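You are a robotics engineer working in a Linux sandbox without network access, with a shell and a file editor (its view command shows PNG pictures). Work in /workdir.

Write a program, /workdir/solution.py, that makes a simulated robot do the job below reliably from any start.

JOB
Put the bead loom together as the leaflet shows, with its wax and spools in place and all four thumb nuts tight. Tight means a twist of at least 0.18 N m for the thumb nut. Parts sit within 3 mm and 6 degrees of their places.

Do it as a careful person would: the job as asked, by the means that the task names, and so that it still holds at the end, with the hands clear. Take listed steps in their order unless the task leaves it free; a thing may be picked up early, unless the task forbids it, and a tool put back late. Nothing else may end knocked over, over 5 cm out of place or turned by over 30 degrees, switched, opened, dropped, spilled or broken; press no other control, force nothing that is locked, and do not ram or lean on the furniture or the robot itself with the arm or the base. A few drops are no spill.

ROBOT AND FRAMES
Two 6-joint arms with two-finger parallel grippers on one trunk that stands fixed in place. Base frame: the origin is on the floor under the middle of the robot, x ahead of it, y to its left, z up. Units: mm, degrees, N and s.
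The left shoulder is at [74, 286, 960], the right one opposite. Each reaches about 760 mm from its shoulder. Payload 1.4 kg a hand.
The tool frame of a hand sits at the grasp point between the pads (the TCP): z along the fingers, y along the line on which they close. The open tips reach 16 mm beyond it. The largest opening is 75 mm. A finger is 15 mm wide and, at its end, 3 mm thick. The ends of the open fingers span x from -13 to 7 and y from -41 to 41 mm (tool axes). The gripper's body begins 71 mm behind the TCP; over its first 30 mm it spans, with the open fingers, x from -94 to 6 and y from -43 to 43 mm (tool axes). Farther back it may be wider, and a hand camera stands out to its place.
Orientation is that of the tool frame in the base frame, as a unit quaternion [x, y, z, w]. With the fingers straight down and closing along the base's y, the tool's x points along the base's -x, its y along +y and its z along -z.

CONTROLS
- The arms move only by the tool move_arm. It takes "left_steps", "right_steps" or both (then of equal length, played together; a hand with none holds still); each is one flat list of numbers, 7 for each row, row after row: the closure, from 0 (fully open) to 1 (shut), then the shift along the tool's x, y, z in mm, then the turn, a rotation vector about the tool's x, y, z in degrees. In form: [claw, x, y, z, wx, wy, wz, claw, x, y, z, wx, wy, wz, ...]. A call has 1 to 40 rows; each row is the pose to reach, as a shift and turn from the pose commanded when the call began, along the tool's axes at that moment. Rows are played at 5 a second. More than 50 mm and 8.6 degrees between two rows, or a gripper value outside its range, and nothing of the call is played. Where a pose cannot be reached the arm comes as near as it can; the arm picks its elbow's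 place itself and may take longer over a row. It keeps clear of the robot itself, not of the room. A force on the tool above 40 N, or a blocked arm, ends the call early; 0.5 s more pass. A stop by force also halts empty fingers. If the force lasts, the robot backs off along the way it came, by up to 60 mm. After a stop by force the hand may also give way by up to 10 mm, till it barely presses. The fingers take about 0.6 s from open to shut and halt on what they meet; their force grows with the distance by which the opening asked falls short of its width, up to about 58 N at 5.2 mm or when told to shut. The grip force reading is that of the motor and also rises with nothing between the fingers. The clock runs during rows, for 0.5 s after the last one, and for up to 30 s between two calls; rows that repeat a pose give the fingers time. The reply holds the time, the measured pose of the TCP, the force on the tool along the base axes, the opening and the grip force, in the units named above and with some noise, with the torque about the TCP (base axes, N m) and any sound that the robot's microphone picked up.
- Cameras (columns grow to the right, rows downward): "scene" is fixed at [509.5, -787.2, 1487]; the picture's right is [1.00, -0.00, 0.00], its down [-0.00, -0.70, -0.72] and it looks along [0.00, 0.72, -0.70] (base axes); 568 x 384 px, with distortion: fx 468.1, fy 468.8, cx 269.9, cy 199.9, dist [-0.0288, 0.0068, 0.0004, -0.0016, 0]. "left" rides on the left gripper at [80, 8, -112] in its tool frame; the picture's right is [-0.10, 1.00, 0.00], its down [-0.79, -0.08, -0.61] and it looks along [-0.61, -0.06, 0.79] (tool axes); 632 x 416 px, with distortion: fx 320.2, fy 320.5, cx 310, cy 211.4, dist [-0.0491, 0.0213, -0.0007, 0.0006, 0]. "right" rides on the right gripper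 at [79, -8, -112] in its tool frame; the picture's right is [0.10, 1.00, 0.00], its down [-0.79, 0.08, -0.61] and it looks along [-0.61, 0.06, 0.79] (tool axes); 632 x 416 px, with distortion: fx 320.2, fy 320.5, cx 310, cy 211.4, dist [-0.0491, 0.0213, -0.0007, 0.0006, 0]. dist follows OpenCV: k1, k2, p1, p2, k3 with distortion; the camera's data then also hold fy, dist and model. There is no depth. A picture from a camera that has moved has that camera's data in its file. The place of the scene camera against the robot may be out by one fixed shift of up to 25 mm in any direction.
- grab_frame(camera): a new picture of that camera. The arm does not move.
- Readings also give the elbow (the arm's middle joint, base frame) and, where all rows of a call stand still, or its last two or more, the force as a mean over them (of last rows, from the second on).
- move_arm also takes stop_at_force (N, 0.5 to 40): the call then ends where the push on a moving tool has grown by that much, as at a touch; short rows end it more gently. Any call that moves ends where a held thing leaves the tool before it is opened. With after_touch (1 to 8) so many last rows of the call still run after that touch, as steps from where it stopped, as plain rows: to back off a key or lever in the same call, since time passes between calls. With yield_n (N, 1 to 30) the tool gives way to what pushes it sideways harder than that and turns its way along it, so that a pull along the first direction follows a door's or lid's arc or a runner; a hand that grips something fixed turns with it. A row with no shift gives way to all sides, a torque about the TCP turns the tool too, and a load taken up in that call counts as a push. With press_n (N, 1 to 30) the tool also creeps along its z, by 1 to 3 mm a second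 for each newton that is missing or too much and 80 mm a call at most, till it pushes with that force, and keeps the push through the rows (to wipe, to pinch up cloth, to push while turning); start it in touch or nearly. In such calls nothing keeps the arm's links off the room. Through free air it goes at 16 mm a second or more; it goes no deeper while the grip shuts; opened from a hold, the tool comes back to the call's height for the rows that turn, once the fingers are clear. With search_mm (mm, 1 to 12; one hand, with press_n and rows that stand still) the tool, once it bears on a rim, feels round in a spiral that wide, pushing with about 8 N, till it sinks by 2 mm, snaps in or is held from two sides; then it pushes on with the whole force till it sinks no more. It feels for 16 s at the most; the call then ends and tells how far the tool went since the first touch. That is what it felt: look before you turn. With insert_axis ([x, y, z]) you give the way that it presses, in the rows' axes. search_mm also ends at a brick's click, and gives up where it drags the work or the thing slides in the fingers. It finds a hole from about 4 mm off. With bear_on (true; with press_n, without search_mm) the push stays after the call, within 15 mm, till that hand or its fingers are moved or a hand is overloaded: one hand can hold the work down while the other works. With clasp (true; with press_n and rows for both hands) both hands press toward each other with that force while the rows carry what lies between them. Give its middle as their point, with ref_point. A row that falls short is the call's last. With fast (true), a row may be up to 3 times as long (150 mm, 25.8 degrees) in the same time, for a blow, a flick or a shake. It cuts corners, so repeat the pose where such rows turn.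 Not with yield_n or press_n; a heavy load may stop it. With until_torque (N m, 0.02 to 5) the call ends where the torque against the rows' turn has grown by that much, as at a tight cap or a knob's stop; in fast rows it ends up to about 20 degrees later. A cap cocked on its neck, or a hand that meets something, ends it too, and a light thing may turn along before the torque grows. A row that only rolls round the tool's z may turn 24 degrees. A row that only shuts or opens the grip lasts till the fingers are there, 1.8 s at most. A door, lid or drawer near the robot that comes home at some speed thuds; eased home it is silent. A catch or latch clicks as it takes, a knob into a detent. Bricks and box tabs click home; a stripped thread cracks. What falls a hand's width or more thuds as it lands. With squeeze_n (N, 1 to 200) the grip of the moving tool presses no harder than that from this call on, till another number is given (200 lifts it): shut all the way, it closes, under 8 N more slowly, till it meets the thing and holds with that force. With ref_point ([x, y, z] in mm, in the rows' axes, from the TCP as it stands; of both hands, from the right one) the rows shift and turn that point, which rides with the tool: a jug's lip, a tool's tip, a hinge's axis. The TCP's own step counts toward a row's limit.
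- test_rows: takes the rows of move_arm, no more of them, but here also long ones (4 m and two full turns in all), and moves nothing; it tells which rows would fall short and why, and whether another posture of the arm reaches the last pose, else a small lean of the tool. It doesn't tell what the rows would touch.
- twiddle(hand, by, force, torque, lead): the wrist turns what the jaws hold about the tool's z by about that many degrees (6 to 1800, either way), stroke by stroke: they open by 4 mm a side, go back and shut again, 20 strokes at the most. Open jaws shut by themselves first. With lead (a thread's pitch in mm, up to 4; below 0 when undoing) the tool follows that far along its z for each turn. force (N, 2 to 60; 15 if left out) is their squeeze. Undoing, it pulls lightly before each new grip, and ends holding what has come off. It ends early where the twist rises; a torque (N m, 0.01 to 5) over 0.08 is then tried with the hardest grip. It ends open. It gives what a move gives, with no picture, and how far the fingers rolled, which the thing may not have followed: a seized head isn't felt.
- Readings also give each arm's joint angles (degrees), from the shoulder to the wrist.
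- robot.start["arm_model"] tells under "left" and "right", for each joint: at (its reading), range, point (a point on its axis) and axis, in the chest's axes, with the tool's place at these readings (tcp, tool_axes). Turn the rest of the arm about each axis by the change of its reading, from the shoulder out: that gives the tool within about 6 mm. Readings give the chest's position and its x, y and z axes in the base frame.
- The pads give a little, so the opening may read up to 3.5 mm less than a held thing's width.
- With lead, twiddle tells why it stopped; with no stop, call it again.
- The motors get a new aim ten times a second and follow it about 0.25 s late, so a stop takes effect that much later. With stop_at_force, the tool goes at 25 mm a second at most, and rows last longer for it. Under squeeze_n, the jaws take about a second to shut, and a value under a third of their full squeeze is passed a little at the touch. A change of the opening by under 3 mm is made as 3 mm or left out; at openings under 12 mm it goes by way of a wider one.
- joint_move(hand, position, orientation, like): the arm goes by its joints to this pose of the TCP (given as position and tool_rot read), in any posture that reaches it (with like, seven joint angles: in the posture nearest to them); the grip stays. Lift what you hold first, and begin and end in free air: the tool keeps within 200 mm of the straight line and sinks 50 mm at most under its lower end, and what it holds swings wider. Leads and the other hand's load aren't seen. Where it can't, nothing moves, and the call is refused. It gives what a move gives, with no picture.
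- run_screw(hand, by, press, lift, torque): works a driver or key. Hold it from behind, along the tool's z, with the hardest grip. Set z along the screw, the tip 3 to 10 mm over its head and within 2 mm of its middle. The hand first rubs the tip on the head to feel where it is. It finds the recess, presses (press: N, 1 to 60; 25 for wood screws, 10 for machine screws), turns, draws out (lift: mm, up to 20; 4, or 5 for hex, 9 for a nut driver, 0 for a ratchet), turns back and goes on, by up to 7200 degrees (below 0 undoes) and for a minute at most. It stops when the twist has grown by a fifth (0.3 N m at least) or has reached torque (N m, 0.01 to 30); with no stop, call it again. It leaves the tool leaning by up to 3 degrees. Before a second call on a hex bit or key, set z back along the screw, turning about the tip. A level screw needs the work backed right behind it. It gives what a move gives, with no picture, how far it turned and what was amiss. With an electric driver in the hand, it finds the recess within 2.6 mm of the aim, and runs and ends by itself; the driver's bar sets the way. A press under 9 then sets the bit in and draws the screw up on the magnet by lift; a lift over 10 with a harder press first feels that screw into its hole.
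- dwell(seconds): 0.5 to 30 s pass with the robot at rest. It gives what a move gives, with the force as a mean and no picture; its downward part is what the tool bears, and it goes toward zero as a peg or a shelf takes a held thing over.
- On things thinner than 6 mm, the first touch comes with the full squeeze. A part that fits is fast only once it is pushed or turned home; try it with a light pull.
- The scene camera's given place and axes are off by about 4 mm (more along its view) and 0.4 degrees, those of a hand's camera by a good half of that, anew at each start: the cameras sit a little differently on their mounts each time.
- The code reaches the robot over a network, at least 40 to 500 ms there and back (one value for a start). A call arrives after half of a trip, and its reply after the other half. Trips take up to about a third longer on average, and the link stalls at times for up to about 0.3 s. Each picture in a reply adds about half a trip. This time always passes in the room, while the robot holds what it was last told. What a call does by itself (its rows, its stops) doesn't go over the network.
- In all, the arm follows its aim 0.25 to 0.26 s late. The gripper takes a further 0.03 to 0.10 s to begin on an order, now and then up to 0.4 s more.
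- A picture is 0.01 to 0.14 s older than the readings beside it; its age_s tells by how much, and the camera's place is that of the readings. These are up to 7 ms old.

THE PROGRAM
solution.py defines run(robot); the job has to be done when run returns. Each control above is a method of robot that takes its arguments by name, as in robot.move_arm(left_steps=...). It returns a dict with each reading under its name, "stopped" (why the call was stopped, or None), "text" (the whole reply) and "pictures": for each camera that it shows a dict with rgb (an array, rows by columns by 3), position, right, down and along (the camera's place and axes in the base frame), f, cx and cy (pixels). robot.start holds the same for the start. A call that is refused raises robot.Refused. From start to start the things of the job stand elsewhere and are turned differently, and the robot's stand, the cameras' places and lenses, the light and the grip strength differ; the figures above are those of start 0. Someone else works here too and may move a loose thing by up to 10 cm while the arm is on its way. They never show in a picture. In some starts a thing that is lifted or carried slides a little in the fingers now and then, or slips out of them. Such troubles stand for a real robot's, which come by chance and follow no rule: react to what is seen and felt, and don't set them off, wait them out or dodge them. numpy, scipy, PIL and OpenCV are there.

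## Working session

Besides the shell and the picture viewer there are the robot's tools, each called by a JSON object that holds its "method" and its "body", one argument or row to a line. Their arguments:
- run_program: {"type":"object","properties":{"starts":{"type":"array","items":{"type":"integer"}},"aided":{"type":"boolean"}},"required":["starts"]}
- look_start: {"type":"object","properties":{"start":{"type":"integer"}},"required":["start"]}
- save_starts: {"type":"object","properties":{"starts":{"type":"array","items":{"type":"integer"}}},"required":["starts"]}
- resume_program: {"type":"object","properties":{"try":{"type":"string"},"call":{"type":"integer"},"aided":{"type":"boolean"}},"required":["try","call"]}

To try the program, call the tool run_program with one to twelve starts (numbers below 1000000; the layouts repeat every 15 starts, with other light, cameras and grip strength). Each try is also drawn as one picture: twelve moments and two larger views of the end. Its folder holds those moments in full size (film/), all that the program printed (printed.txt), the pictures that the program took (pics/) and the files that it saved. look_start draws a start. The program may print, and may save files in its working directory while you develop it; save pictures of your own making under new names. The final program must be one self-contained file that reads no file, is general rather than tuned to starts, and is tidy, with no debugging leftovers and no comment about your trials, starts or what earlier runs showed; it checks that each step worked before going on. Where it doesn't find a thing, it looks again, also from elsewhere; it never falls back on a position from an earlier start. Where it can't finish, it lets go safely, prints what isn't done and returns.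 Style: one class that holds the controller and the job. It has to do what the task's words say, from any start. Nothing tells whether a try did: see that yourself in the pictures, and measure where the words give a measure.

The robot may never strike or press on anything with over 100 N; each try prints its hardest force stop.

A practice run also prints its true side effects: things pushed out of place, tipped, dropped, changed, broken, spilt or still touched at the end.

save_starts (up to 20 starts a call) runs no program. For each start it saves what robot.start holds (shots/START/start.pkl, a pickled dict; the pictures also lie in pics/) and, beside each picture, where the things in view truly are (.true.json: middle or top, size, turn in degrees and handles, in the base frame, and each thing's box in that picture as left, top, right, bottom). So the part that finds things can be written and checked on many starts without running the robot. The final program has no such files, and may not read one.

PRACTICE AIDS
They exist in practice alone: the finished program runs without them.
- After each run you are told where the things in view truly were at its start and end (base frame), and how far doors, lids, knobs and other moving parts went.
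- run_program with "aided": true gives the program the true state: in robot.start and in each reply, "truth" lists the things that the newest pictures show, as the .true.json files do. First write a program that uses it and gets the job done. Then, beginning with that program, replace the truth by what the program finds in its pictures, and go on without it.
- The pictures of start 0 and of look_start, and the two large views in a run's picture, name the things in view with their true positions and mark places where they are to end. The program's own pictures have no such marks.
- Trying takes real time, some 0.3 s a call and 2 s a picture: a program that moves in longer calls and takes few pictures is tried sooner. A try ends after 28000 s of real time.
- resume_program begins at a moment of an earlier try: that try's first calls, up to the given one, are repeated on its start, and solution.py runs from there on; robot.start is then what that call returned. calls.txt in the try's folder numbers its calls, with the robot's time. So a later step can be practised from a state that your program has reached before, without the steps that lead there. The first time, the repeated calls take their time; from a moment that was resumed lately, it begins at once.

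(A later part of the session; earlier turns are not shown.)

```bash
cd /workdir && cat src/30_matching.py
```

```text
def colour_logs(view):
    """For each pixel: how warm, how green and how bright it is, as logarithms."""
    logs = np.log(view.image + 8)
    return logs[..., 0] - logs[..., 2], logs[..., 1] - (logs[..., 0] + logs[..., 2]) / 2, logs.mean(axis=2)


def rays_to_height(view, camera, pixels, height):
    """Where the rays through the pixels meet a level plane."""
    matrix = np.array([[view.focal[0], 0, view.centre[0]], [0, view.focal[1], view.centre[1]], [0, 0, 1]])
    flat = cv2.undistortPoints(np.asarray(pixels, float).reshape(-1, 1, 2), matrix, view.distortion).reshape(-1, 2)
    rays = np.c_[flat, np.ones(len(flat))] @ camera[:3, :3].T
    return camera[:3, 3] + rays * ((height - camera[2, 3]) / np.minimum(rays[:, 2], -1e-3))[:, None]


def table_tint(view, camera):
    """The colour of the table top, which is the coolest large surface in front of the robot."""
    ground = np.array([[x, y, TABLE] for x in range(200, 700, 8) for y in range(-400, 400, 8)])
    pixels = project(view, carry(inverse(camera), ground))
    columns, rows = np.round(pixels[in_sight(view, pixels)]).astype(int).T
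    colours = np.stack(colour_logs(view), axis=-1)[rows, columns]
    colours = colours[colours[:, 2] > np.median(colours[:, 2]) - 0.6]
    return np.median(colours[np.abs(colours[:, 0] - np.percentile(colours[:, 0], 15)) < 0.07], axis=0)


def sort_colours(view, tint):
    """Gives the view a map (0 to 1) for each colour that matters, judged against the table's."""
    def ramp(values, zero, one):
        return np.clip((values - zero) / (one - zero), 0, 1).astype(np.float32)

    warm, green, bright = (logs - usual for logs, usual in zip(colour_logs(view), tint))
    hue, coloured = green / np.maximum(warm, 0.3), ramp(warm, 0.38, 0.52)
    glare, dimmest = ramp(view.image[..., 0], 238, 250), view.image.min(axis=2)
    white = np.maximum(ramp(np.log(dimmest + 8) - tint[2], 0.1, 0.22) * ramp(warm, 0.08, 0.14), ramp(dimmest, 232, 244))
    view.colours = dict(
        table=ramp(np.abs(warm + 0.03), 0.22, 0.14) * ramp(np.abs(green), 0.07, 0.04) * ramp(bright, -1.3, -1.0) * (1 - glare),
        red=coloured * ramp(hue, -0.1, -0.2), brown=coloured * ramp(hue, -0.22, -0.14) * ramp(hue, 0.04, 0.015),
        pale=np.maximum(coloured * ramp(hue, 0.24, 0.18), glare * ramp(warm, 0.25, 0.35)) * ramp(hue, 0.01, 0.04),
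        yellow=coloured * ramp(hue, 0.1, 0.16), white=white * ramp(green, 0.08, 0.04))
    blank = cv2.morphologyEx((view.colours["white"] > 0.5).astype(np.uint8), cv2.MORPH_CLOSE, np.ones((5, 5), np.uint8))
    view.colours["print"] = np.zeros_like(white)
    for outline in cv2.findContours(blank, cv2.RETR_EXTERNAL, cv2.CHAIN_APPROX_SIMPLE)[0]:
        cv2.fillConvexPoly(view.colours["print"], cv2.convexHull(outline), 1.0)


def own_colour(view, model):
    return np.minimum(sum(view.colours[name] for name in model.colours.split()), 1.0)


def colour_fit(view, model, placed):
    """For poses in the camera's frame: the shares of the part that are in sight and show its colour,
    and the shares round it that are in sight, show another colour and show the table."""
    def look_up(points, *maps):
        pixels = project(view, carry(placed, points))
        seen = in_sight(view, pixels, 1)
        columns, rows = np.moveaxis(np.where(seen[..., None], np.round(pixels), 0).astype(int), -1, 0)
        return np.stack([seen] + [seen * values[rows, columns] for values in maps])

    own, table = own_colour(view, model), view.colours["table"]
    inside = look_up(model.inside, own, table).mean(axis=-1)
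    around = np.maximum(*(look_up(points, 1 - own, table) for points in model.around)).mean(axis=-1)
    score = 1.3 * inside[1] - 0.3 * inside[0] - 0.7 * inside[2] + 1.5 * around[1] + 0.5 * around[2] - around[0]
    return Record(score=score / 2, seen=np.minimum(inside[0], around[0]), own=inside[1] / (inside[0] + 1e-6),
                  bare=inside[2] / (inside[0] + 1e-6), other=around[1] / (around[0] + 1e-6),
                  table=around[2] / (around[0] + 1e-6))


def coarse_search(placed, spread, score):
    """The change of a pose, within its spread (6 x 6), that scores best; the score also takes the round (0 to 5)."""
    draws = np.random.default_rng(0)
    values, vectors = np.linalg.eigh(spread)
    scale = vectors * np.sqrt(np.maximum(values, 0))
    middle, scatter = np.zeros(6), 1.5 * np.eye(6)
    for number, count in enumerate((1200, 400, 300, 300, 300, 200)):
        samples = middle + draws.standard_normal((count, 6)) @ scatter.T
        best = samples[np.argsort(0.004 * (samples ** 2).sum(axis=1) - score(placed @ twist(samples @ scale.T), number))[:16]]
        middle = best[:6].mean(axis=0)
        scatter = np.linalg.cholesky(np.cov(best.T) + 0.15 * scatter @ scatter.T)
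    return scale @ middle


def edge_fit(view, poses, points, normals, reach):
    """For poses in the camera's frame, how well edge points with these normals lie on the picture's edges."""
    layers = np.round(np.arctan2(normals[:, 1], normals[:, 0]) * 6 / np.pi).astype(int) % 6
    pixels = project(view, carry(poses, points))
    seen = in_sight(view, pixels, 1)
    columns, rows = np.moveaxis(np.where(seen[..., None], np.round(pixels), 0).astype(int), -1, 0)
    return np.where(seen, edge_maps(view, reach)[layers, rows, columns], 0.3).mean(axis=-1)


def edge_search(view, placed, points, normals, spread):
    """The change of a pose that lays its edge points best on the picture's edges."""
    reaches = (20 if spread[0, 0] > 16 else 12, 12, 5, 5, 2, 2)
    return coarse_search(placed, spread, lambda poses, number: edge_fit(view, poses, points, normals, reaches[number]))


def pixel_change(view, placed, points):
    """How the points' pixels (n x 2) follow a change of the pose (n x 2 x 6)."""
    pixels = project(view, carry(placed @ twist(0.01 * np.eye(7, 6, -1)), points))
    return np.moveaxis(pixels[1:] - pixels[0], 0, -1) / 0.01


def match(view, model, placed, spread, others, search=None):
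    """Fits a model to the picture, starting from a pose in the camera's frame and its spread (6 x 6).

    Others are the solids that may hide it: (model, pose, whether it goes along with a correction).
    Where the spread is wide, a search by "colours" or by "edges" comes first.
    Returns the pose, the share of edges found, and the curvature and slope of the fit.
    """
    shown = visible_edges(view, model, placed, [], 12.0)[0]
    change = pixel_change(view, placed, shown if len(shown) else model.corners)
    doubt, offset = np.sqrt(np.einsum("nai,ij,naj->", change, spread, change) / (2 * len(change))), np.zeros(6)
    if doubt > 4 and search == "colours":
        offset, doubt = coarse_search(placed, spread, lambda poses, _: colour_fit(view, model, poses).score), 3.0
    elif doubt > 3 and search == "edges":
        points, _, normals = visible_edges(view, model, placed, [(model, placed)], 5.0)
        if len(points):
            offset, doubt = edge_search(view, placed, points, normals, spread), 2.5
    stiffness = np.linalg.inv(spread)
    for blur in np.geomspace(np.clip(doubt, 1.5, 5.0), 1.0, 3):
        guess = placed @ twist(offset)
        solids = [(other, guess @ inverse(placed) @ at if along else at) for other, at, along in others]
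        points, pixels, normals = visible_edges(view, model, guess, [(model, guess)] + solids)
        if len(points) < 10:
            return None
        rates = np.einsum("na,nai->ni", normals, pixel_change(view, guess, points))
        coarseness = np.maximum(1.0, 0.35 * view.focal[0] / carry(guess, points)[:, 2])
        steps, strengths = find_steps(view, pixels, normals, np.ceil(2.5 * max(blur, coarseness.max())))
        worth, step = 1.2 / np.sqrt(len(points)) / (0.5 * coarseness) ** 2, np.zeros(6)
        for share in np.geomspace(1, 0.6, 5):
            width = share * np.maximum(blur, coarseness)[:, None]
            weights = strengths * np.exp(-0.5 * ((steps - (rates @ step)[:, None]) / width) ** 2)
            weights /= weights.sum(axis=1, keepdims=True) + 0.15
            curvature = rates.T @ (rates * (worth * weights.sum(axis=1))[:, None])
            slope = rates.T @ (worth * (weights * steps).sum(axis=1))
            step = np.linalg.solve(curvature + stiffness, slope - stiffness @ offset)
        offset = untwist(twist(offset) @ twist(step))
    return Record(pose=placed @ twist(offset), support=weights.sum(axis=1).mean(), count=len(points),
                  curvature=curvature, slope=slope - curvature @ step)


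def likely_places(view, camera, kind, model, taken):
    """Poses on the table where the picture's colours, outside the taken pixels, suggest such a part."""
    _, width, _, top = model.body
    middle = model.inside.mean(axis=0)
    rows, columns = 2 * np.array(np.nonzero(((own_colour(view, model) > 0.6) & ~taken & ~view.blocked)[::2, ::2]))
    if not len(rows):
        return []
    places = rays_to_height(view, camera, np.c_[columns, rows], TABLE + RESTING_HEIGHT.get(kind, 0.0) + middle[2])
    bare = cv2.erode(view.colours["table"], np.ones((3, 3))) > 0.8
    to_table = cv2.distanceTransform((~bare).astype(np.uint8), cv2.DIST_L2, 3)[rows, columns]
    to_table *= np.linalg.norm(places - camera[:3, 3], axis=1) / view.focal[0]
    places = places[(places[:, 0] > 60) & (np.linalg.norm(places[:, :2], axis=1) < 1100) & (to_table < 2 * width + top)]
    places = places[np.unique(np.round(places[:, :2] / (2.5 + width / 6)), axis=0, return_index=True)[1]]
    if not len(places):
        return []
    yaws = np.zeros(1) if model.round else np.arange(-180, 0, 5.0 if kind == "side" else 10.0)
    places = places[::1 + len(places) * len(yaws) // 60000]
    poses = (shift(places)[:, None] @ turn(Z, yaws) @ shift(-middle)).reshape(-1, 4, 4)
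    scores = np.concatenate([colour_fit(view, model, inverse(camera) @ some).score
                             for some in np.array_split(poses, 1 + len(poses) // 4000)])
    found = []
    while len(found) < 7 and scores.max() > 0.3:
        found.append(poses[np.argmax(scores)])
        offsets = carry(inverse(found[-1]), carry(poses, middle)) - middle
        scores[(np.abs(offsets[:, :2]) < np.array(model.body[:2]) + 10).all(axis=1)] = 0
    return found
```

```bash
cd /workdir && cat src/40_filter.py
```

```text
# --------------------------------------------------------------------------------------- filter

COUNTS = dict(bed=1, leaflet=1, rest=1, side=2, comb=2, roller=2, spool=2, wax=1, nut=4)
SLOTS = dict(left=slice(0, 42), right=slice(42, 84), scene=slice(84, 90))
# How a part may slide between the pads, in its own axes.
SLIDE = np.array([1.0, 0.15, 1.0, 0.3, 1.5, 0.3])
# How far a hand may stray from where it is believed to be.
STRAY = np.array([4.0, 4.0, 4.0, 1.0, 1.0, 1.0])
GROUND = np.array([[[x, y, TABLE] for y in range(-700, 701, 10)] for x in range(100, 801, 10)])


def on_table(millimetres, degrees):
    """The spread of a part that stands level."""
    return np.array([millimetres, millimetres, 0.15, 0.05, 0.05, degrees])


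def new_world(start):
    """All that is believed: the arms' and cameras' errors, then six numbers for each part's pose."""
    spread = np.r_[ARM_SPREAD, ARM_SPREAD, 15, 15, 15, 0.4, 0.4, 0.4, np.zeros(6 * sum(COUNTS.values()))]
    world = Record(arms={hand: read_arm(start, hand) for hand in HANDS}, parts=[], fitted=[], read={}, opening={}, tints={},
                   unmounted=list(HANDS), bare=np.zeros(GROUND.shape[:2], bool),
                   mean=np.r_[ARM_ERRORS, ARM_ERRORS, np.zeros(len(spread) - 2 * len(ARM_ERRORS))], cov=np.diag(spread ** 2))
    note_readings(world, start)
    world.mounts = {hand: inverse(world.read[hand]) @ read_picture(start["pictures"][hand]).given for hand in HANDS}
    world.mounts["scene"] = read_picture(start["pictures"]["scene"]).given
    for kind, count in COUNTS.items():
        for _ in range(count):
            first = SLOTS["scene"].stop + 6 * len(world.parts)
            world.parts.append(Record(kind=kind, model=SHAPES[kind], slot=slice(first, first + 6), parent=None,
                                      base=np.eye(4), known=False, seen=False, fit=None, misses=0, turned=0.0))
    world.bed, world.leaflet, world.rest = world.parts[:3]
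    return world


def note_readings(world, reply):
    """Takes in the arms' readings; the farther an arm has moved, the less its remainder tells."""
    for hand in HANDS:
        read = pose(Rotation.from_quat(reply[hand + "_tool_rot"]).as_matrix(), reply[hand + "_position"])
        way = untwist(inverse(world.read.get(hand, read)) @ read)
        kept = np.exp(-np.linalg.norm(way[:3]) / 250 - np.linalg.norm(way[3:]) / 50)
        slot = np.arange(len(world.mean))[SLOTS[hand]][REMAINDER]
        world.mean[slot] *= kept
        world.cov[slot] *= kept
        world.cov[:, slot] *= kept
        world.cov[slot, slot] += (1 - kept ** 2) * ARM_SPREAD[REMAINDER] ** 2
        world.read[hand], world.opening[hand] = read, reply[hand + "_grip_width"]


def where(world, thing, state=None):
    """The true pose of a part or of a hand's tool, as believed or for given states."""
    state = world.mean if state is None else state
    if thing is None:
        return np.eye(4)
    if isinstance(thing, str):
        return true_tool(world.arms[thing], state[..., SLOTS[thing]], world.read[thing])
    return where(world, thing.parent, state) @ thing.base @ twist(state[..., thing.slot])


def camera_pose(world, camera, state=None):
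    errors = (world.mean if state is None else state)[..., SLOTS[camera]]
    if camera == "scene":
        return world.mounts[camera] @ twist(errors)
    return where(world, camera, state) @ world.mounts[camera] @ twist(errors[..., MOUNT])


def linearised(function, state):
    """A pose that depends on the state, and how it changes in its own axes (6 x n)."""
    poses = function(state + 0.001 * np.eye(len(state) + 1, len(state), -1))
    return poses[0], untwist(inverse(poses[0]) @ poses[1:]).T / 0.001


def set_part(world, part, parent, base, spread):
    """Believes anew that a part has this pose in its parent's frame."""
    part.parent, part.base, part.known, part.misses = parent, base, True, 0
    world.mean[part.slot] = world.cov[part.slot] = world.cov[:, part.slot] = 0
    loosen(world, part, spread)


def loosen(world, part, spread):
    world.cov[part.slot, part.slot] += np.diag(np.square(spread))


def hand_over(world, part, parent):
    """From now on the part moves with another parent; what is known of its pose is kept."""
    base, rates = linearised(lambda state: inverse(where(world, parent, state)) @ where(world, part, state), world.mean)
    world.cov[part.slot] = rates @ world.cov
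    world.cov[:, part.slot] = world.cov @ rates.T
    part.parent, part.base, world.mean[part.slot] = parent, base, 0


def fit_in(world, part, seat):
    """From now on the part counts as a piece of the bed."""
    part.parent, part.base, world.mean[part.slot] = world.bed, seat, 0
    world.parts = [other for other in world.parts if other is not part]
    world.fitted.append(part)
    world.bed.model = joined(world.bed.model, part.model, seat)


def absorb(world, relative, fit, limit=np.inf):
    """Updates the belief by a match, unless it surprises by more than the limit; tells whether it did."""
    state = world.mean
    for _ in range(3):
        predicted, rates = linearised(relative, state)
        miss = untwist(inverse(fit.pose) @ predicted) + rates @ (world.mean - state)
        spread = rates @ world.cov @ rates.T
        softened = np.linalg.inv(np.eye(6) + fit.curvature @ spread)
        pull = softened @ (fit.slope - fit.curvature @ miss)
        state = world.mean + world.cov @ rates.T @ pull
    if pull @ spread @ pull > limit:
        return False
    world.mean = state
    world.cov = world.cov - world.cov @ rates.T @ softened @ fit.curvature @ rates @ world.cov
    world.cov = (world.cov + world.cov.T) / 2
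    return True


def fit_fingers(world, view, hand):
    """Finds how the camera sits on its mount from where it sees its own fingers."""
    def relative(state):
        return inverse(world.mounts[hand] @ twist(state[..., SLOTS[hand]][..., MOUNT]))

    placed, rates = linearised(relative, world.mean)
    bare = Record(**{**vars(view), "blocked": np.zeros_like(view.blocked)})
    fit = match(bare, finger_shape(world.opening[hand]), placed, rates @ world.cov @ rates.T, [])
    return bool(fit and fit.support > 0.45 and absorb(world, relative, fit))


def prepare(world, picture, camera):
    """A picture with its colours sorted and the hands masked out."""
    view = read_picture(picture)
    view.camera = camera
    if camera in HANDS:
        world.read[camera] = view.given @ inverse(world.mounts[camera])
    back = inverse(camera_pose(world, camera))
    for hand in HANDS:
        hulls = [carry(back @ where(world, hand), hull) for hull in hand_hulls(world.opening[hand])]
        view.blocked |= cv2.dilate(silhouette(view, hulls), np.ones((5, 5), np.uint8)) > 0
    if camera not in world.tints:
        world.tints[camera] = table_tint(view, inverse(back))
    sort_colours(view, world.tints[camera])
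    pixels = project(view, carry(back, GROUND.reshape(-1, 3)))
    seen = np.flatnonzero(in_sight(view, pixels))
    columns, rows = np.round(pixels[seen]).astype(int).T
    world.bare.flat[seen] |= view.colours["table"][rows, columns] > 0.9
    return view


def match_part(world, view, part, leeway):
    """Matches a part where it is believed to be, give or take the leeway."""
    def relative(state):
        return inverse(camera_pose(world, view.camera, state)) @ where(world, part, state)

    def box(model, at):
        pixels = project(view, carry(at, model.corners))
        return pixels.min(axis=0) - 15, pixels.max(axis=0) + 15

    placed, rates = linearised(relative, world.mean)
    back, (low, high), others = inverse(camera_pose(world, view.camera)), box(part.model, placed), []
    for other in world.parts:
        if other.known and other is not part:
            at = back @ where(world, other)
            first, last = box(other.model, at)
            if (first < high).all() and (last > low).all():
                others.append((other.model, at, part.parent not in HANDS and other.parent not in HANDS))
    search = "edges" if part.parent is not None or (part is world.bed and world.fitted) else "colours"
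    return relative, match(view, part.model, placed, rates @ world.cov @ rates.T + np.diag(np.square(leeway)), others, search)


def align_colours(world, view):
    """Where the camera's place among the parts is much in doubt, lays them all at once on the picture's colours."""
    def relative(state):
        return inverse(camera_pose(world, view.camera, state)) @ where(world, parts[0], state)

    parts = [part for part in world.parts if part.known and part.parent not in HANDS]
    if len(parts) < 2:
        return
    placed, rates = linearised(relative, world.mean)
    spread = rates @ world.cov @ rates.T
    if np.trace(spread[:3, :3]) < 12.0 ** 2:
        return
    layout = [(part.model, inverse(where(world, parts[0])) @ where(world, part)) for part in parts]
    placed = placed @ twist(coarse_search(placed, spread, lambda poses, _: sum(
        colour_fit(view, model, poses @ at).score for model, at in layout)))
    agreeing = [carry(at, model.inside) for model, at in layout if colour_fit(view, model, placed @ at).score > 0.4]
    if len(agreeing) > 1:
        points = np.vstack(agreeing)
        change = pixel_change(view, placed, points[in_sight(view, project(view, carry(placed, points)))]).reshape(-1, 6)
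        absorb(world, relative, Record(pose=placed, curvature=change.T @ change / len(change) / 2.0 ** 2, slope=np.zeros(6)))


def align_edges(world, view, parts):
    """Where the edges of the parts in a hand's view fit badly, tries whether all fit after one shift of the hand."""
    def relative(state):
        return inverse(camera_pose(world, view.camera, state)) @ where(world, fixed[0], state) @ anchor

    back, fixed = inverse(camera_pose(world, view.camera)), [part for part in parts if part.parent not in HANDS]
    solids = [(part.model, back @ where(world, part)) for part in parts]
    edges = [(visible_edges(view, model, at, solids, 7.0), at) for part, (model, at) in zip(parts, solids) if part.parent not in HANDS]
    if sum(len(found[0]) for found, _ in edges) < 60:
        return
    placed = back @ where(world, view.camera)
    points = np.vstack([carry(inverse(placed) @ at, found[0]) for found, at in edges])
    normals = np.vstack([found[2] for found, _ in edges])
    before = edge_fit(view, placed, points, normals, 2)
    if before > 0.52:
        return
    anchor = inverse(where(world, fixed[0])) @ where(world, view.camera)
    rates = linearised(relative, world.mean)[1]
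    change = edge_search(view, placed, points, normals, rates @ world.cov @ rates.T + np.diag(np.square(STRAY)))
    placed = placed @ twist(change)
    TRACE("align", before, edge_fit(view, placed, points, normals, 2), change, len(points))
    if edge_fit(view, placed, points, normals, 2) > max(before + 0.08, 0.42):
        slopes = np.einsum("na,nai->ni", normals, pixel_change(view, placed, points))
        fit = Record(pose=placed, curvature=slopes.T @ slopes / len(slopes), slope=np.zeros(6))
        if not absorb(world, relative, fit, limit=9):
            slot = np.arange(len(world.mean))[SLOTS[view.camera]][REMAINDER]
            world.cov[slot, slot] += np.square(STRAY)
            absorb(world, relative, fit)


def follow_load(world, view, part):
    """Measures how a part sits in the hand: as before, unless it fits clearly better after a slide."""
    trials = [(doubt, *match_part(world, view, part, doubt * SLIDE)) for doubt in (0.3, 2.0, 5.0)]
    trials = [trial for trial in trials if trial[2]]
    if trials:
        usual = trials[0][2].count
        doubt, relative, part.fit = max(trials, key=lambda t: t[2].support * min(t[2].count / usual, 1) ** 0.5 - 0.012 * t[0])
        part.seen = part.fit.support > 0.33 and colour_fit(view, part.model, part.fit.pose).bare < 0.3
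        if part.seen:
            loosen(world, part, doubt * SLIDE)
            absorb(world, relative, part.fit)
        TRACE("load", [(t[0], round(t[2].support, 2), t[2].count) for t in trials], doubt)


def follow_parts(world, view):
    """Matches all known parts that the view should show, the largest first."""
    def area(part):
        hulls = [carry(inverse(camera_pose(world, view.camera)) @ where(world, part), hull) for hull in part.model.hulls]
        return np.count_nonzero(silhouette(view, hulls) & ~view.blocked) if part.known else 0

    align_colours(world, view)
    by_size = sorted(((area(part), part) for part in world.parts), key=lambda item: -item[0])
    if view.camera in HANDS:
        align_edges(world, view, [part for size, part in by_size if size >= 60 and part is not world.leaflet])
    for size, part in by_size:
        part.seen, part.fit = False, None
        if part.parent == view.camera:
            follow_load(world, view, part)
        if size < 60 or part.parent in HANDS or part is world.leaflet:
            part.seen |= part.known and part is world.leaflet
            continue
        leeway = on_table(0.8, 0.5)
        relative, part.fit = match_part(world, view, part, leeway)
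        if not part.fit:
            continue
        colours = colour_fit(view, part.model, part.fit.pose)
        if part.fit.support > 0.3 and colours.bare < 0.3:
            if not absorb(world, relative, part.fit, limit=16):
                loosen(world, part, 2 * leeway)
                absorb(world, relative, part.fit)
            part.seen, part.misses = True, 0
        elif colours.seen > 0.5 and (colours.bare > 0.3 or part.fit.support < 0.2):
            part.misses += 1


def candidates(world, view, kind, taken):
    """Where the view shows a part of this kind standing on the table, outside the taken pixels."""
    model, found = world.bed.model if kind == "bed" else SHAPES[kind], []
    for place in likely_places(view, camera_pose(world, view.camera), kind, model, taken):
        placed, rates = linearised(lambda state: inverse(camera_pose(world, view.camera, state)) @ place, world.mean)
        spread = rates @ world.cov @ rates.T + np.diag(on_table(3 + model.body[0] / 12, 5.0) ** 2)
        back = inverse(camera_pose(world, view.camera))
        others = [(part.model, back @ where(world, part), False) for part in world.parts if part.seen]
        fit = match(view, model, placed, spread, others, "colours")
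        if fit:
            colours = colour_fit(view, model, fit.pose)
            whole = colours.seen > (0.55 if kind in ("bed", "leaflet") else 0.85)
            TRACE(view, kind, place, fit, colours)
            apart = kind == "leaflet" or (colours.other > 0.7 and colours.table > 0.35 and colours.bare < 0.15)
            if whole and apart and fit.support > 0.5 and colours.own > 0.5:
                found.append(Record(kind=kind, place=place, fit=fit, quality=fit.support + colours.score))
    return found


def discover(world, view, kinds):
    """Looks for parts that aren't known yet, or aren't where they were believed to be."""
    def taken():
        back = inverse(camera_pose(world, view.camera))
        hulls = [carry(back @ where(world, part), hull) for part in world.parts if part.seen for hull in part.model.hulls]
        return cv2.dilate(silhouette(view, hulls), np.ones((3, 3), np.uint8)) > 0

    def owner(find):
        free = [p for p in world.parts if p.kind == find.kind and not p.seen and p.parent not in HANDS]
        away = {id(p): np.linalg.norm(where(world, p)[:2, 3] - find.place[:2, 3]) for p in free if p.known}
        close = [p for p in free if p.known and away[id(p)] < 20 + p.model.body[1]]
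        missed = [p for p in free if p.known and p.misses and away[id(p)] < 150]
        return min(close or missed or [p for p in free if not p.known], key=lambda p: away.get(id(p), 0), default=None)

    for group in (["bed"], ["leaflet"], ["rest"], ["side"], ["comb", "roller"], ["spool", "wax", "nut"]):
        if not any(p.kind in group and p.kind in kinds and not p.seen for p in world.parts):
            continue
        finds = [find for kind in group if kind in kinds or kind != "roller" for find in candidates(world, view, kind, taken())]
        for find in sorted(finds, key=lambda find: -find.quality):
            covered = silhouette(view, [carry(find.fit.pose, hull) for hull in SHAPES[find.kind].hulls]) > 0
            part = owner(find)
            if part is None or taken()[covered].mean() > 0.4:
                continue
            if part.known and abs(wrap(heading(find.place) - heading(where(world, part)))) > 90 and find.kind != "leaflet":
                flip = turn(Z, 180.0)
                find.place, find.fit = find.place @ flip, turned_fit(find.fit, flip)
            set_part(world, part, None, find.place, on_table(40.0, 0.1 if part.model.round else 15.0))
            absorb(world, lambda state: inverse(camera_pose(world, view.camera, state)) @ where(world, part, state), find.fit)
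            part.seen, part.fit = True, find.fit


def turned_fit(fit, rotation):
    """The same match for a symmetric part that is taken to stand the other way round."""
    axes = np.kron(np.eye(2), rotation[:3, :3])
    return Record(**{**vars(fit), "pose": fit.pose @ rotation, "curvature": axes.T @ fit.curvature @ axes, "slope": axes.T @ fit.slope})


def TRACE(*a):
    pass
```

```bash
cd /workdir && cat src/50_planning.py
```

```text
# ------------------------------------------------------------------------------------- planning

CELL, MAP_CORNER, MAP_SHAPE = 2.0, np.array([-200.0, -1000.0]), (650, 1000)
MARGINS = (2.0, 4.0, 7.0, 14.0, 30.0)
RELAY_COST, STROKE_STEP, NUT_OPENING = 9.0, 4.0, 38.0
PLATFORM = box_corners([-100, -425, 0], [164, 425, 858])


def cells(points):
    index = np.round((points[..., :2] - MAP_CORNER) / CELL).astype(int)
    return np.clip(index[..., 0], 0, MAP_SHAPE[0] - 1), np.clip(index[..., 1], 0, MAP_SHAPE[1] - 1)


def height_maps(world, without=None):
    """How high a point has to stay over each spot to keep each margin from the robot and the parts that stand still."""
    hulls = [PLATFORM + np.mean([world.mean[SLOTS[hand]][BASE][:3] for hand in HANDS], axis=0)]
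    for part in world.parts:
        if not part.known or part.parent in HANDS or part is without:
            continue
        at = where(world, part)
        if part.kind == "leaflet":
            slope = np.tan(np.radians(LEAFLET_SLOPE))
            hulls += [carry(at, box_corners([-215, y, 0], [215, 200, min((y + 8) * slope, 270)])) for y in range(-4, 150, 4)]
        else:
            hulls += [carry(at, hull) for hull in part.model.hulls]
    heights = np.zeros(MAP_SHAPE, np.float32)
    for hull in sorted(hulls, key=lambda hull: hull[:, 2].max()):
        outline = np.round((hull[:, 1::-1] - MAP_CORNER[::-1]) / CELL * 8).astype(np.int32)
        cv2.fillConvexPoly(heights, cv2.convexHull(outline), float(hull[:, 2].max()), shift=3)
    discs = [cv2.getStructuringElement(cv2.MORPH_ELLIPSE, (2 * int(margin / CELL) + 1,) * 2) for margin in MARGINS]
    return np.array([np.maximum(cv2.dilate(heights, disc) + 0.7 * margin, TABLE + 1) for disc, margin in zip(discs, MARGINS)])


def skin(low, high, spacing):
    """Points on the faces of a box."""
    axes = [np.linspace(a, b, 2 + int((b - a) / spacing)) for a, b in zip(low, high)]
    grid = np.stack(np.meshgrid(*axes), axis=-1).reshape(-1, 3)
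    return grid[(np.isclose(grid, low) | np.isclose(grid, high)).any(axis=1)]


def hand_points(opening):
    """Points all over the fingers, the gripper's body, the wrist and the camera, in the tool frame."""
    points = [skin([-94, -44, -101], [6, 44, -71], 9), skin([72, -20, -130], [94, 20, -106], 12),
              skin([-10, -6, -135], [72, 6, -120], 12)]
    points += [ring(np.array([-44.0, 0, z]), Z, 33, 16)[0] for z in range(-110, -240, -14)]
    for z in np.r_[16:-5:-4, -10:-72:-7]:
        back, thickness = (np.interp(-z, -FINGER[:, 0], FINGER[:, i]) for i in (1, 2))
        outline = skin([back, 0, -1], [FINGER_FRONT, thickness, 1], 7)
        outline = np.unique(outline * [1, 1, 0], axis=0) + [0, opening / 2, z]
        points += [outline, outline * [1, -1, 1]]
    return np.vstack(points)


def part_points(kind):
    corners = SHAPES[kind].corners
    return skin(corners.min(axis=0), corners.max(axis=0), 7)


def room(maps, poses, points):
    """For each pose, how many of the margins all the points keep."""
    kept = []
    for some in np.array_split(poses, 1 + len(poses) // 300):
        placed = carry(some, points)
        rows, columns = cells(placed)
        kept.append(sum((placed[..., 2] > layer[rows, columns]).all(axis=-1).astype(int) for layer in maps))
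    return np.concatenate(kept)


def reading_for(world, hand, goals, rounds=3):
    """What the arm has to read for its tool to be truly at the goals."""
    reads = goals
    for _ in range(rounds):
        reads = reads @ inverse(true_tool(world.arms[hand], world.mean[SLOTS[hand]], reads)) @ goals
    return reads


def effort(world, hand, maps, tools, points, lift):
    """How hard it is to come down by lift to each tool pose: infinite if out of reach or in the way of things."""
    arm, flat = world.arms[hand], tools.reshape(-1, 4, 4)
    costs = np.full(len(flat), np.inf)
    near = np.flatnonzero(joints_for(arm, flat)[1] > -25)
    if len(near):
        reads = reading_for(world, hand, flat[near], 1)
        joints, slack = joints_for(arm, reads)
        slack = np.minimum(slack, joints_for(arm, shift(lift * Z) @ reads)[1])
        near, strain = near[slack > 2], (8 / np.maximum(slack, 2) + stretched(joints))[slack > 2]
        if len(near):
            costs[near] = np.array([np.inf, 4, 1.2, 0.3, 0, 0])[room(maps, flat[near], points)] + strain
    return costs.reshape(tools.shape[:-2])


def grips_for(kind):
    """The ways to hold a part: tool poses in its frame, the points between the pads, costs, and its width there."""
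    width, top, depth, offsets = {
        "wax": (32.0, 20.0, 11.0, {0: 0}), "spool": (27.0, 39.3, 20.0, {0: 0}), "nut": (27.0, NUT_HEIGHT, 11.0, {0: 0}),
        "side": (18.3, SIDE_HEIGHT, 24.0, {0: 1, 22: 0, -22: 0.2, 45: 2, -45: 2}),
        "comb": (22.0, COMB_HEIGHT, 9.3, {0: 0, 14: 0.2, -14: 0.2, 28: 1, -28: 1}),
        "roller": (26.0, 13.0, 22.0, {0: 0, 10: 0.1, -10: 0.1, 20: 0.5, -20: 0.5})}[kind]
    poses, pads, costs = [], [], []
    for lean in (-20, -10, 0, 8, 14, 20, 26, 32, 38, 44, 50, 55):
        for offset, cost in offsets.items():
            pads.append([offset, 0, top - depth / 2])
            poses.append(shift([offset, 0, top - depth]) @ fingertips(lean, min(depth / 2, 8)))
            costs.append((lean / 35) ** 2 + cost)
    return Record(poses=np.array(poses), pads=np.array(pads), costs=np.array(costs), width=width)


def fingertips(lean, bite):
    """The leaning tool with its lowest point at height zero, and its pads over the origin that far from their tips."""
    tool = pointing(0, lean)
    sunk = carry(tool, [[FINGER_FRONT - 0.5, 0, 16], [-7, 0, 16]])[:, 2].min()
    return shift([-carry(tool, [-3, 0, 16 - bite])[0], 0, -sunk]) @ tool


def same_as(kind):
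    """The turns that leave a part looking the same."""
    if SHAPES[kind].round:
        return turn(Z, np.arange(0, 360, 12.0))
    flips = turn(Z, [0.0, 180.0])
    return (flips[:, None] @ turn(X, np.arange(-40, 41, 10.0))).reshape(-1, 4, 4) if kind == "roller" else flips


def approaches(kind, width):
    """The ways to meet a part, as (turn, opening, cost): squarely, or askew so that the closing fingers set it straight."""
    ways = [(np.eye(4), width + 18, 0.0)]
    for sign in (-1, 1):
        if kind == "side":
            ways += [(turn(X, sign * angle), width + 18 + angle / 2, (angle / 11) ** 2) for angle in (8, 16, 23, 30)]
        if kind == "comb":
            ways += [(turn(Z, sign * angle), min(width + 18 + 0.8 * angle, FULL_OPENING), angle / 8) for angle in (15, 30, 42, 52)]
    return ways


def taking(world, hand, kind, at, maps, maps_without):
    """For each grip on a part at this pose: the least cost to take it so, the tool's pose in its frame, the opening."""
    grips, alike = grips_for(kind), same_as(kind)[:, None]
    costs, tools, openings = [], [], []
    for askew, opening, cost in approaches(kind, grips.width):
        swung = alike @ shift(grips.pads) @ askew @ shift(-grips.pads)
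        efforts = effort(world, hand, maps, at @ swung @ grips.poses, hand_points(opening), 25) + cost
        if cost:
            free = room(maps_without, (shift(6 * Z) @ at @ swung).reshape(-1, 4, 4), part_points(kind)).reshape(efforts.shape)
            efforts += np.array([8, 3, 1, 0, 0, 0])[free]
        costs += list(efforts)
        tools += list(swung @ grips.poses)
        openings += [opening] * len(alike)
    best, each = np.argmin(costs, axis=0), np.arange(len(grips.poses))
    return Record(costs=np.array(costs)[best, each] + grips.costs, tools=np.array(tools)[best, each], openings=np.array(openings)[best])


def putting(world, hand, kind, at, maps, lift):
    """For each grip: the least cost to set a part down at this pose, and the tool's pose in that frame."""
    grips = grips_for(kind)
    tools = same_as(kind)[:, None] @ grips.poses
    efforts = effort(world, hand, maps, at @ tools, hand_points(grips.width + 7), lift)
    return Record(costs=efforts.min(axis=0), tools=tools[efforts.argmin(axis=0), np.arange(len(grips.poses))])


def strokes_for(world, maps, seat):
    """The hand and the longest clockwise run of tool poses, relative to a nut on this seat, with which to turn it."""
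    angles, best = -np.arange(0, 720, STROKE_STEP), Record(worth=0, hand=None, tools=[])
    for hand in HANDS:
        for lean in (0, 10, 20, 28, 36, 44):
            tools = turn(Z, angles) @ shift((NUT_HEIGHT - 8.5) * Z) @ fingertips(lean, 4)
            fine = np.tile(effort(world, hand, maps, seat @ tools[:len(angles) // 2], hand_points(NUT_OPENING), 8) < 6.1, 2)
            for first in np.flatnonzero(fine[1:] & ~fine[:-1]) + 1:
                run = tools[first:first + np.argmin(np.append(fine[first:], False))]
                if len(run) * (1 - lean / 100) > best.worth:
                    best = Record(worth=len(run) * (1 - lean / 100), hand=hand, tools=run)
    return best


def seats(kind):
    """Where parts of this kind belong, in the bed's frame."""
    both, sides_top = (-1, 1), BED_TOP + SIDE_HEIGHT
    return {"wax": [standing(0, 0, 0, BED_TOP)], "spool": [standing(i * PEG_X, 0, 0, BED_TOP) for i in both],
            "side": [standing(0, j * STUD_Y, 0, BED_TOP) for j in both],
            "roller": [standing(i * NOTCH_X, 0, 90, BED_TOP + NOTCH_FLOOR + AXLE_RADIUS) for i in both],
            "comb": [standing(i * STUD_X, 0, 90, sides_top) for i in both],
            "nut": [standing(i * STUD_X, j * STUD_Y, 0, sides_top + COMB_HEIGHT + NUT_TRAVEL) for i in both for j in both]}[kind]


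# How far above its seat a part first meets what guides it there.
ENTRY = dict(wax=RING_TOP - BED_TOP, spool=PEG_TOP - BED_TOP, side=STUD_TOP - BED_TOP,
             roller=SIDE_HEIGHT - NOTCH_FLOOR + 8, comb=STUD_TOP - BED_TOP - SIDE_HEIGHT,
             nut=STUD_TOP - BED_TOP - SIDE_HEIGHT - COMB_HEIGHT - NUT_TRAVEL)


def free_seats(world, kind):
    taken = [part.base[:2, 3] for part in world.fitted + world.parts if part.kind == kind and part.parent is world.bed]
    return [seat for seat in seats(kind) if all(np.linalg.norm(seat[:2, 3] - place) > 10 for place in taken)]


def free_spots(world, kind, maps, count):
    """Some poses for a part where the table has been seen bare and nothing stands near."""
    draws = np.random.default_rng(0)
    x, y, yaw = draws.uniform([230, -480, 0], [560, 480, 180], (1500, 3)).T
    spots = shift(np.c_[x, y, np.full(len(x), TABLE + RESTING_HEIGHT.get(kind, 0.0))]) @ turn(Z, yaw)
    index = np.round((carry(spots, SHAPES[kind].around[0])[..., :2] - GROUND[0, 0, :2]) / 10).astype(int)
    inner = cv2.erode(world.bare.astype(np.uint8), np.ones((5, 5), np.uint8), borderValue=0) > 0
    spots = spots[inner[np.maximum(index[..., 0], 0), index[..., 1]].all(axis=1)]
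    return spots[np.argsort(-room(maps, shift(3 * Z) @ spots, part_points(kind)), kind="stable")[:count]] if len(spots) else spots


def cheapest_move(part, takes, puts, parent, place):
    """The best hand and grip, given the costs of both hands at both ends."""
    costs = np.array([takes[hand].costs + puts[hand].costs for hand in HANDS])
    side, grip = np.unravel_index(np.argmin(costs), costs.shape)
    take, put, grips = takes[HANDS[side]], puts[HANDS[side]], grips_for(part.kind)
    return Record(cost=costs[side, grip], urgency=put.costs[grip], hand=HANDS[side], part=part, parent=parent, place=place,
                  take=take.tools[grip], opening=take.openings[grip], grip=grips.poses[grip], put=put.tools[grip],
                  width=grips.width, takes=takes, puts=puts)


def plan_move(world, kind):
    """The next move for a loose part of this kind: to a seat, or to a better spot if no grip serves at both ends."""
    maps, free, moves = height_maps(world), free_seats(world, kind), []
    puts = [{hand: putting(world, hand, kind, where(world, world.bed) @ seat, maps, ENTRY[kind] + 8) for hand in HANDS} for seat in free]
    for part in world.parts:
        if part.kind == kind and part.known and part.parent is not world.bed:
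            without = height_maps(world, part)
            takes = {hand: taking(world, hand, kind, where(world, part), maps, without) for hand in HANDS}
            moves.append([cheapest_move(part, takes, put, world.bed, seat) for put, seat in zip(puts, free)])
    shares = [[row[seat] for row, seat in zip(moves, order)] for order in permutations(range(len(free)), len(moves))]
    share = min(shares, key=lambda share: sum(min(move.cost, 3 * RELAY_COST) for move in share))
    move = min(share, key=lambda move: move.cost - 2 * min(move.urgency, RELAY_COST))
    if move.cost < RELAY_COST:
        return move
    options, without, grips = [move], height_maps(world, move.part), grips_for(kind)
    for spot in free_spots(world, kind, without, 40):
        downs = {hand: putting(world, hand, kind, spot, without, 25) for hand in HANDS}
        options.append(cheapest_move(move.part, move.takes, downs, None, spot))
        options[-1].cost += 4 + min((downs[hand].costs + grips.costs + move.puts[hand].costs).min() for hand in HANDS)
    return min(options, key=lambda option: option.cost)


def alike_tools(kind, in_hand):
    """The tool's poses in a place's frame that set a held part there."""
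    alike = same_as(kind)
    if SHAPES[kind].round:
        alike = turn(Z, np.arange(0, 360, 2.0))
    elif kind == "roller":
        alike = (turn(Z, [0.0, 180.0])[:, None] @ turn(X, np.arange(-90, 90, 2.0))).reshape(-1, 4, 4)
    return alike @ inverse(in_hand)


def departure(kind, placed):
    """How far a part is from a place, given its pose in that place's frame: sideways, upwards and in degrees."""
    axis = 2 if SHAPES[kind].round else 0
    angle = np.degrees(np.arccos(min(abs(placed[axis, axis]), 1.0)))
    return np.linalg.norm(placed[:2, 3]), placed[2, 3], angle if kind == "roller" else max(angle, tilt(placed))


def joint_path(arm, corners, step, turn_step):
    """Tool poses along straight lines in joint space, no farther apart than the steps."""
    path = []
    for first, last in zip(corners, corners[1:]):
        fine = forward(arm, np.linspace(first, last, 9))[0]
        ways = untwist(inverse(fine[:-1]) @ fine[1:])
        count = 8 * max(np.linalg.norm(ways[:, :3], axis=1).max() / step, np.linalg.norm(ways[:, 3:], axis=1).max() / turn_step)
        path.append(forward(arm, np.linspace(first, last, 2 + int(count))[1:])[0])
    return np.concatenate(path)


def route(world, hand, maps, points, start, goal):
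    """The corners (joint angles) of a short and clear way between two poses as the arm reads them, or None."""
    arm, draws = world.arms[hand], np.random.default_rng(0)
    first, last = joints_for(arm, np.array([start, goal]))[0]
    ups = [np.array([0, -raised, 0, 0, 0, 0]) for raised in (0.0, 8.0, 18.0, 32.0)]
    ways = [[first, first + up, last + down, last] for up in ups for down in ups]
    for _ in range(40):
        tuck = draws.normal([0, -20, 15, 0, 0, 0], [4, 12, 20, 15, 10, 10])
        ways.append([first, first + ups[1], first + tuck, last + tuck, last + ups[1], last])
    best, lowest = None, np.inf
    for number, corners in enumerate(ways):
        corners = [corner for corner, before in zip(corners, [None] + corners) if before is None or np.abs(corner - before).max() > 1e-6]
        if len(corners) < 2:
            return [first, last]
        if number >= len(ups) ** 2 and lowest < 60:
            break
        inner = np.array(corners[1:-1]).reshape(-1, 6)
        if ((inner < arm.limits[:, 0] + 2) | (inner > arm.limits[:, 1] - 2)).any():
            continue
        path = joint_path(arm, corners, 12.0, 4.0)
        if len(path) * 0.15 < lowest:
            kept = room(maps, true_tool(arm, world.mean[SLOTS[hand]], path), points)
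            cost = len(path) * 0.15 + np.array([np.inf, 40, 12, 4, 1, 0])[kept].sum()
            if cost < lowest:
                best, lowest = corners, cost
    return best
```

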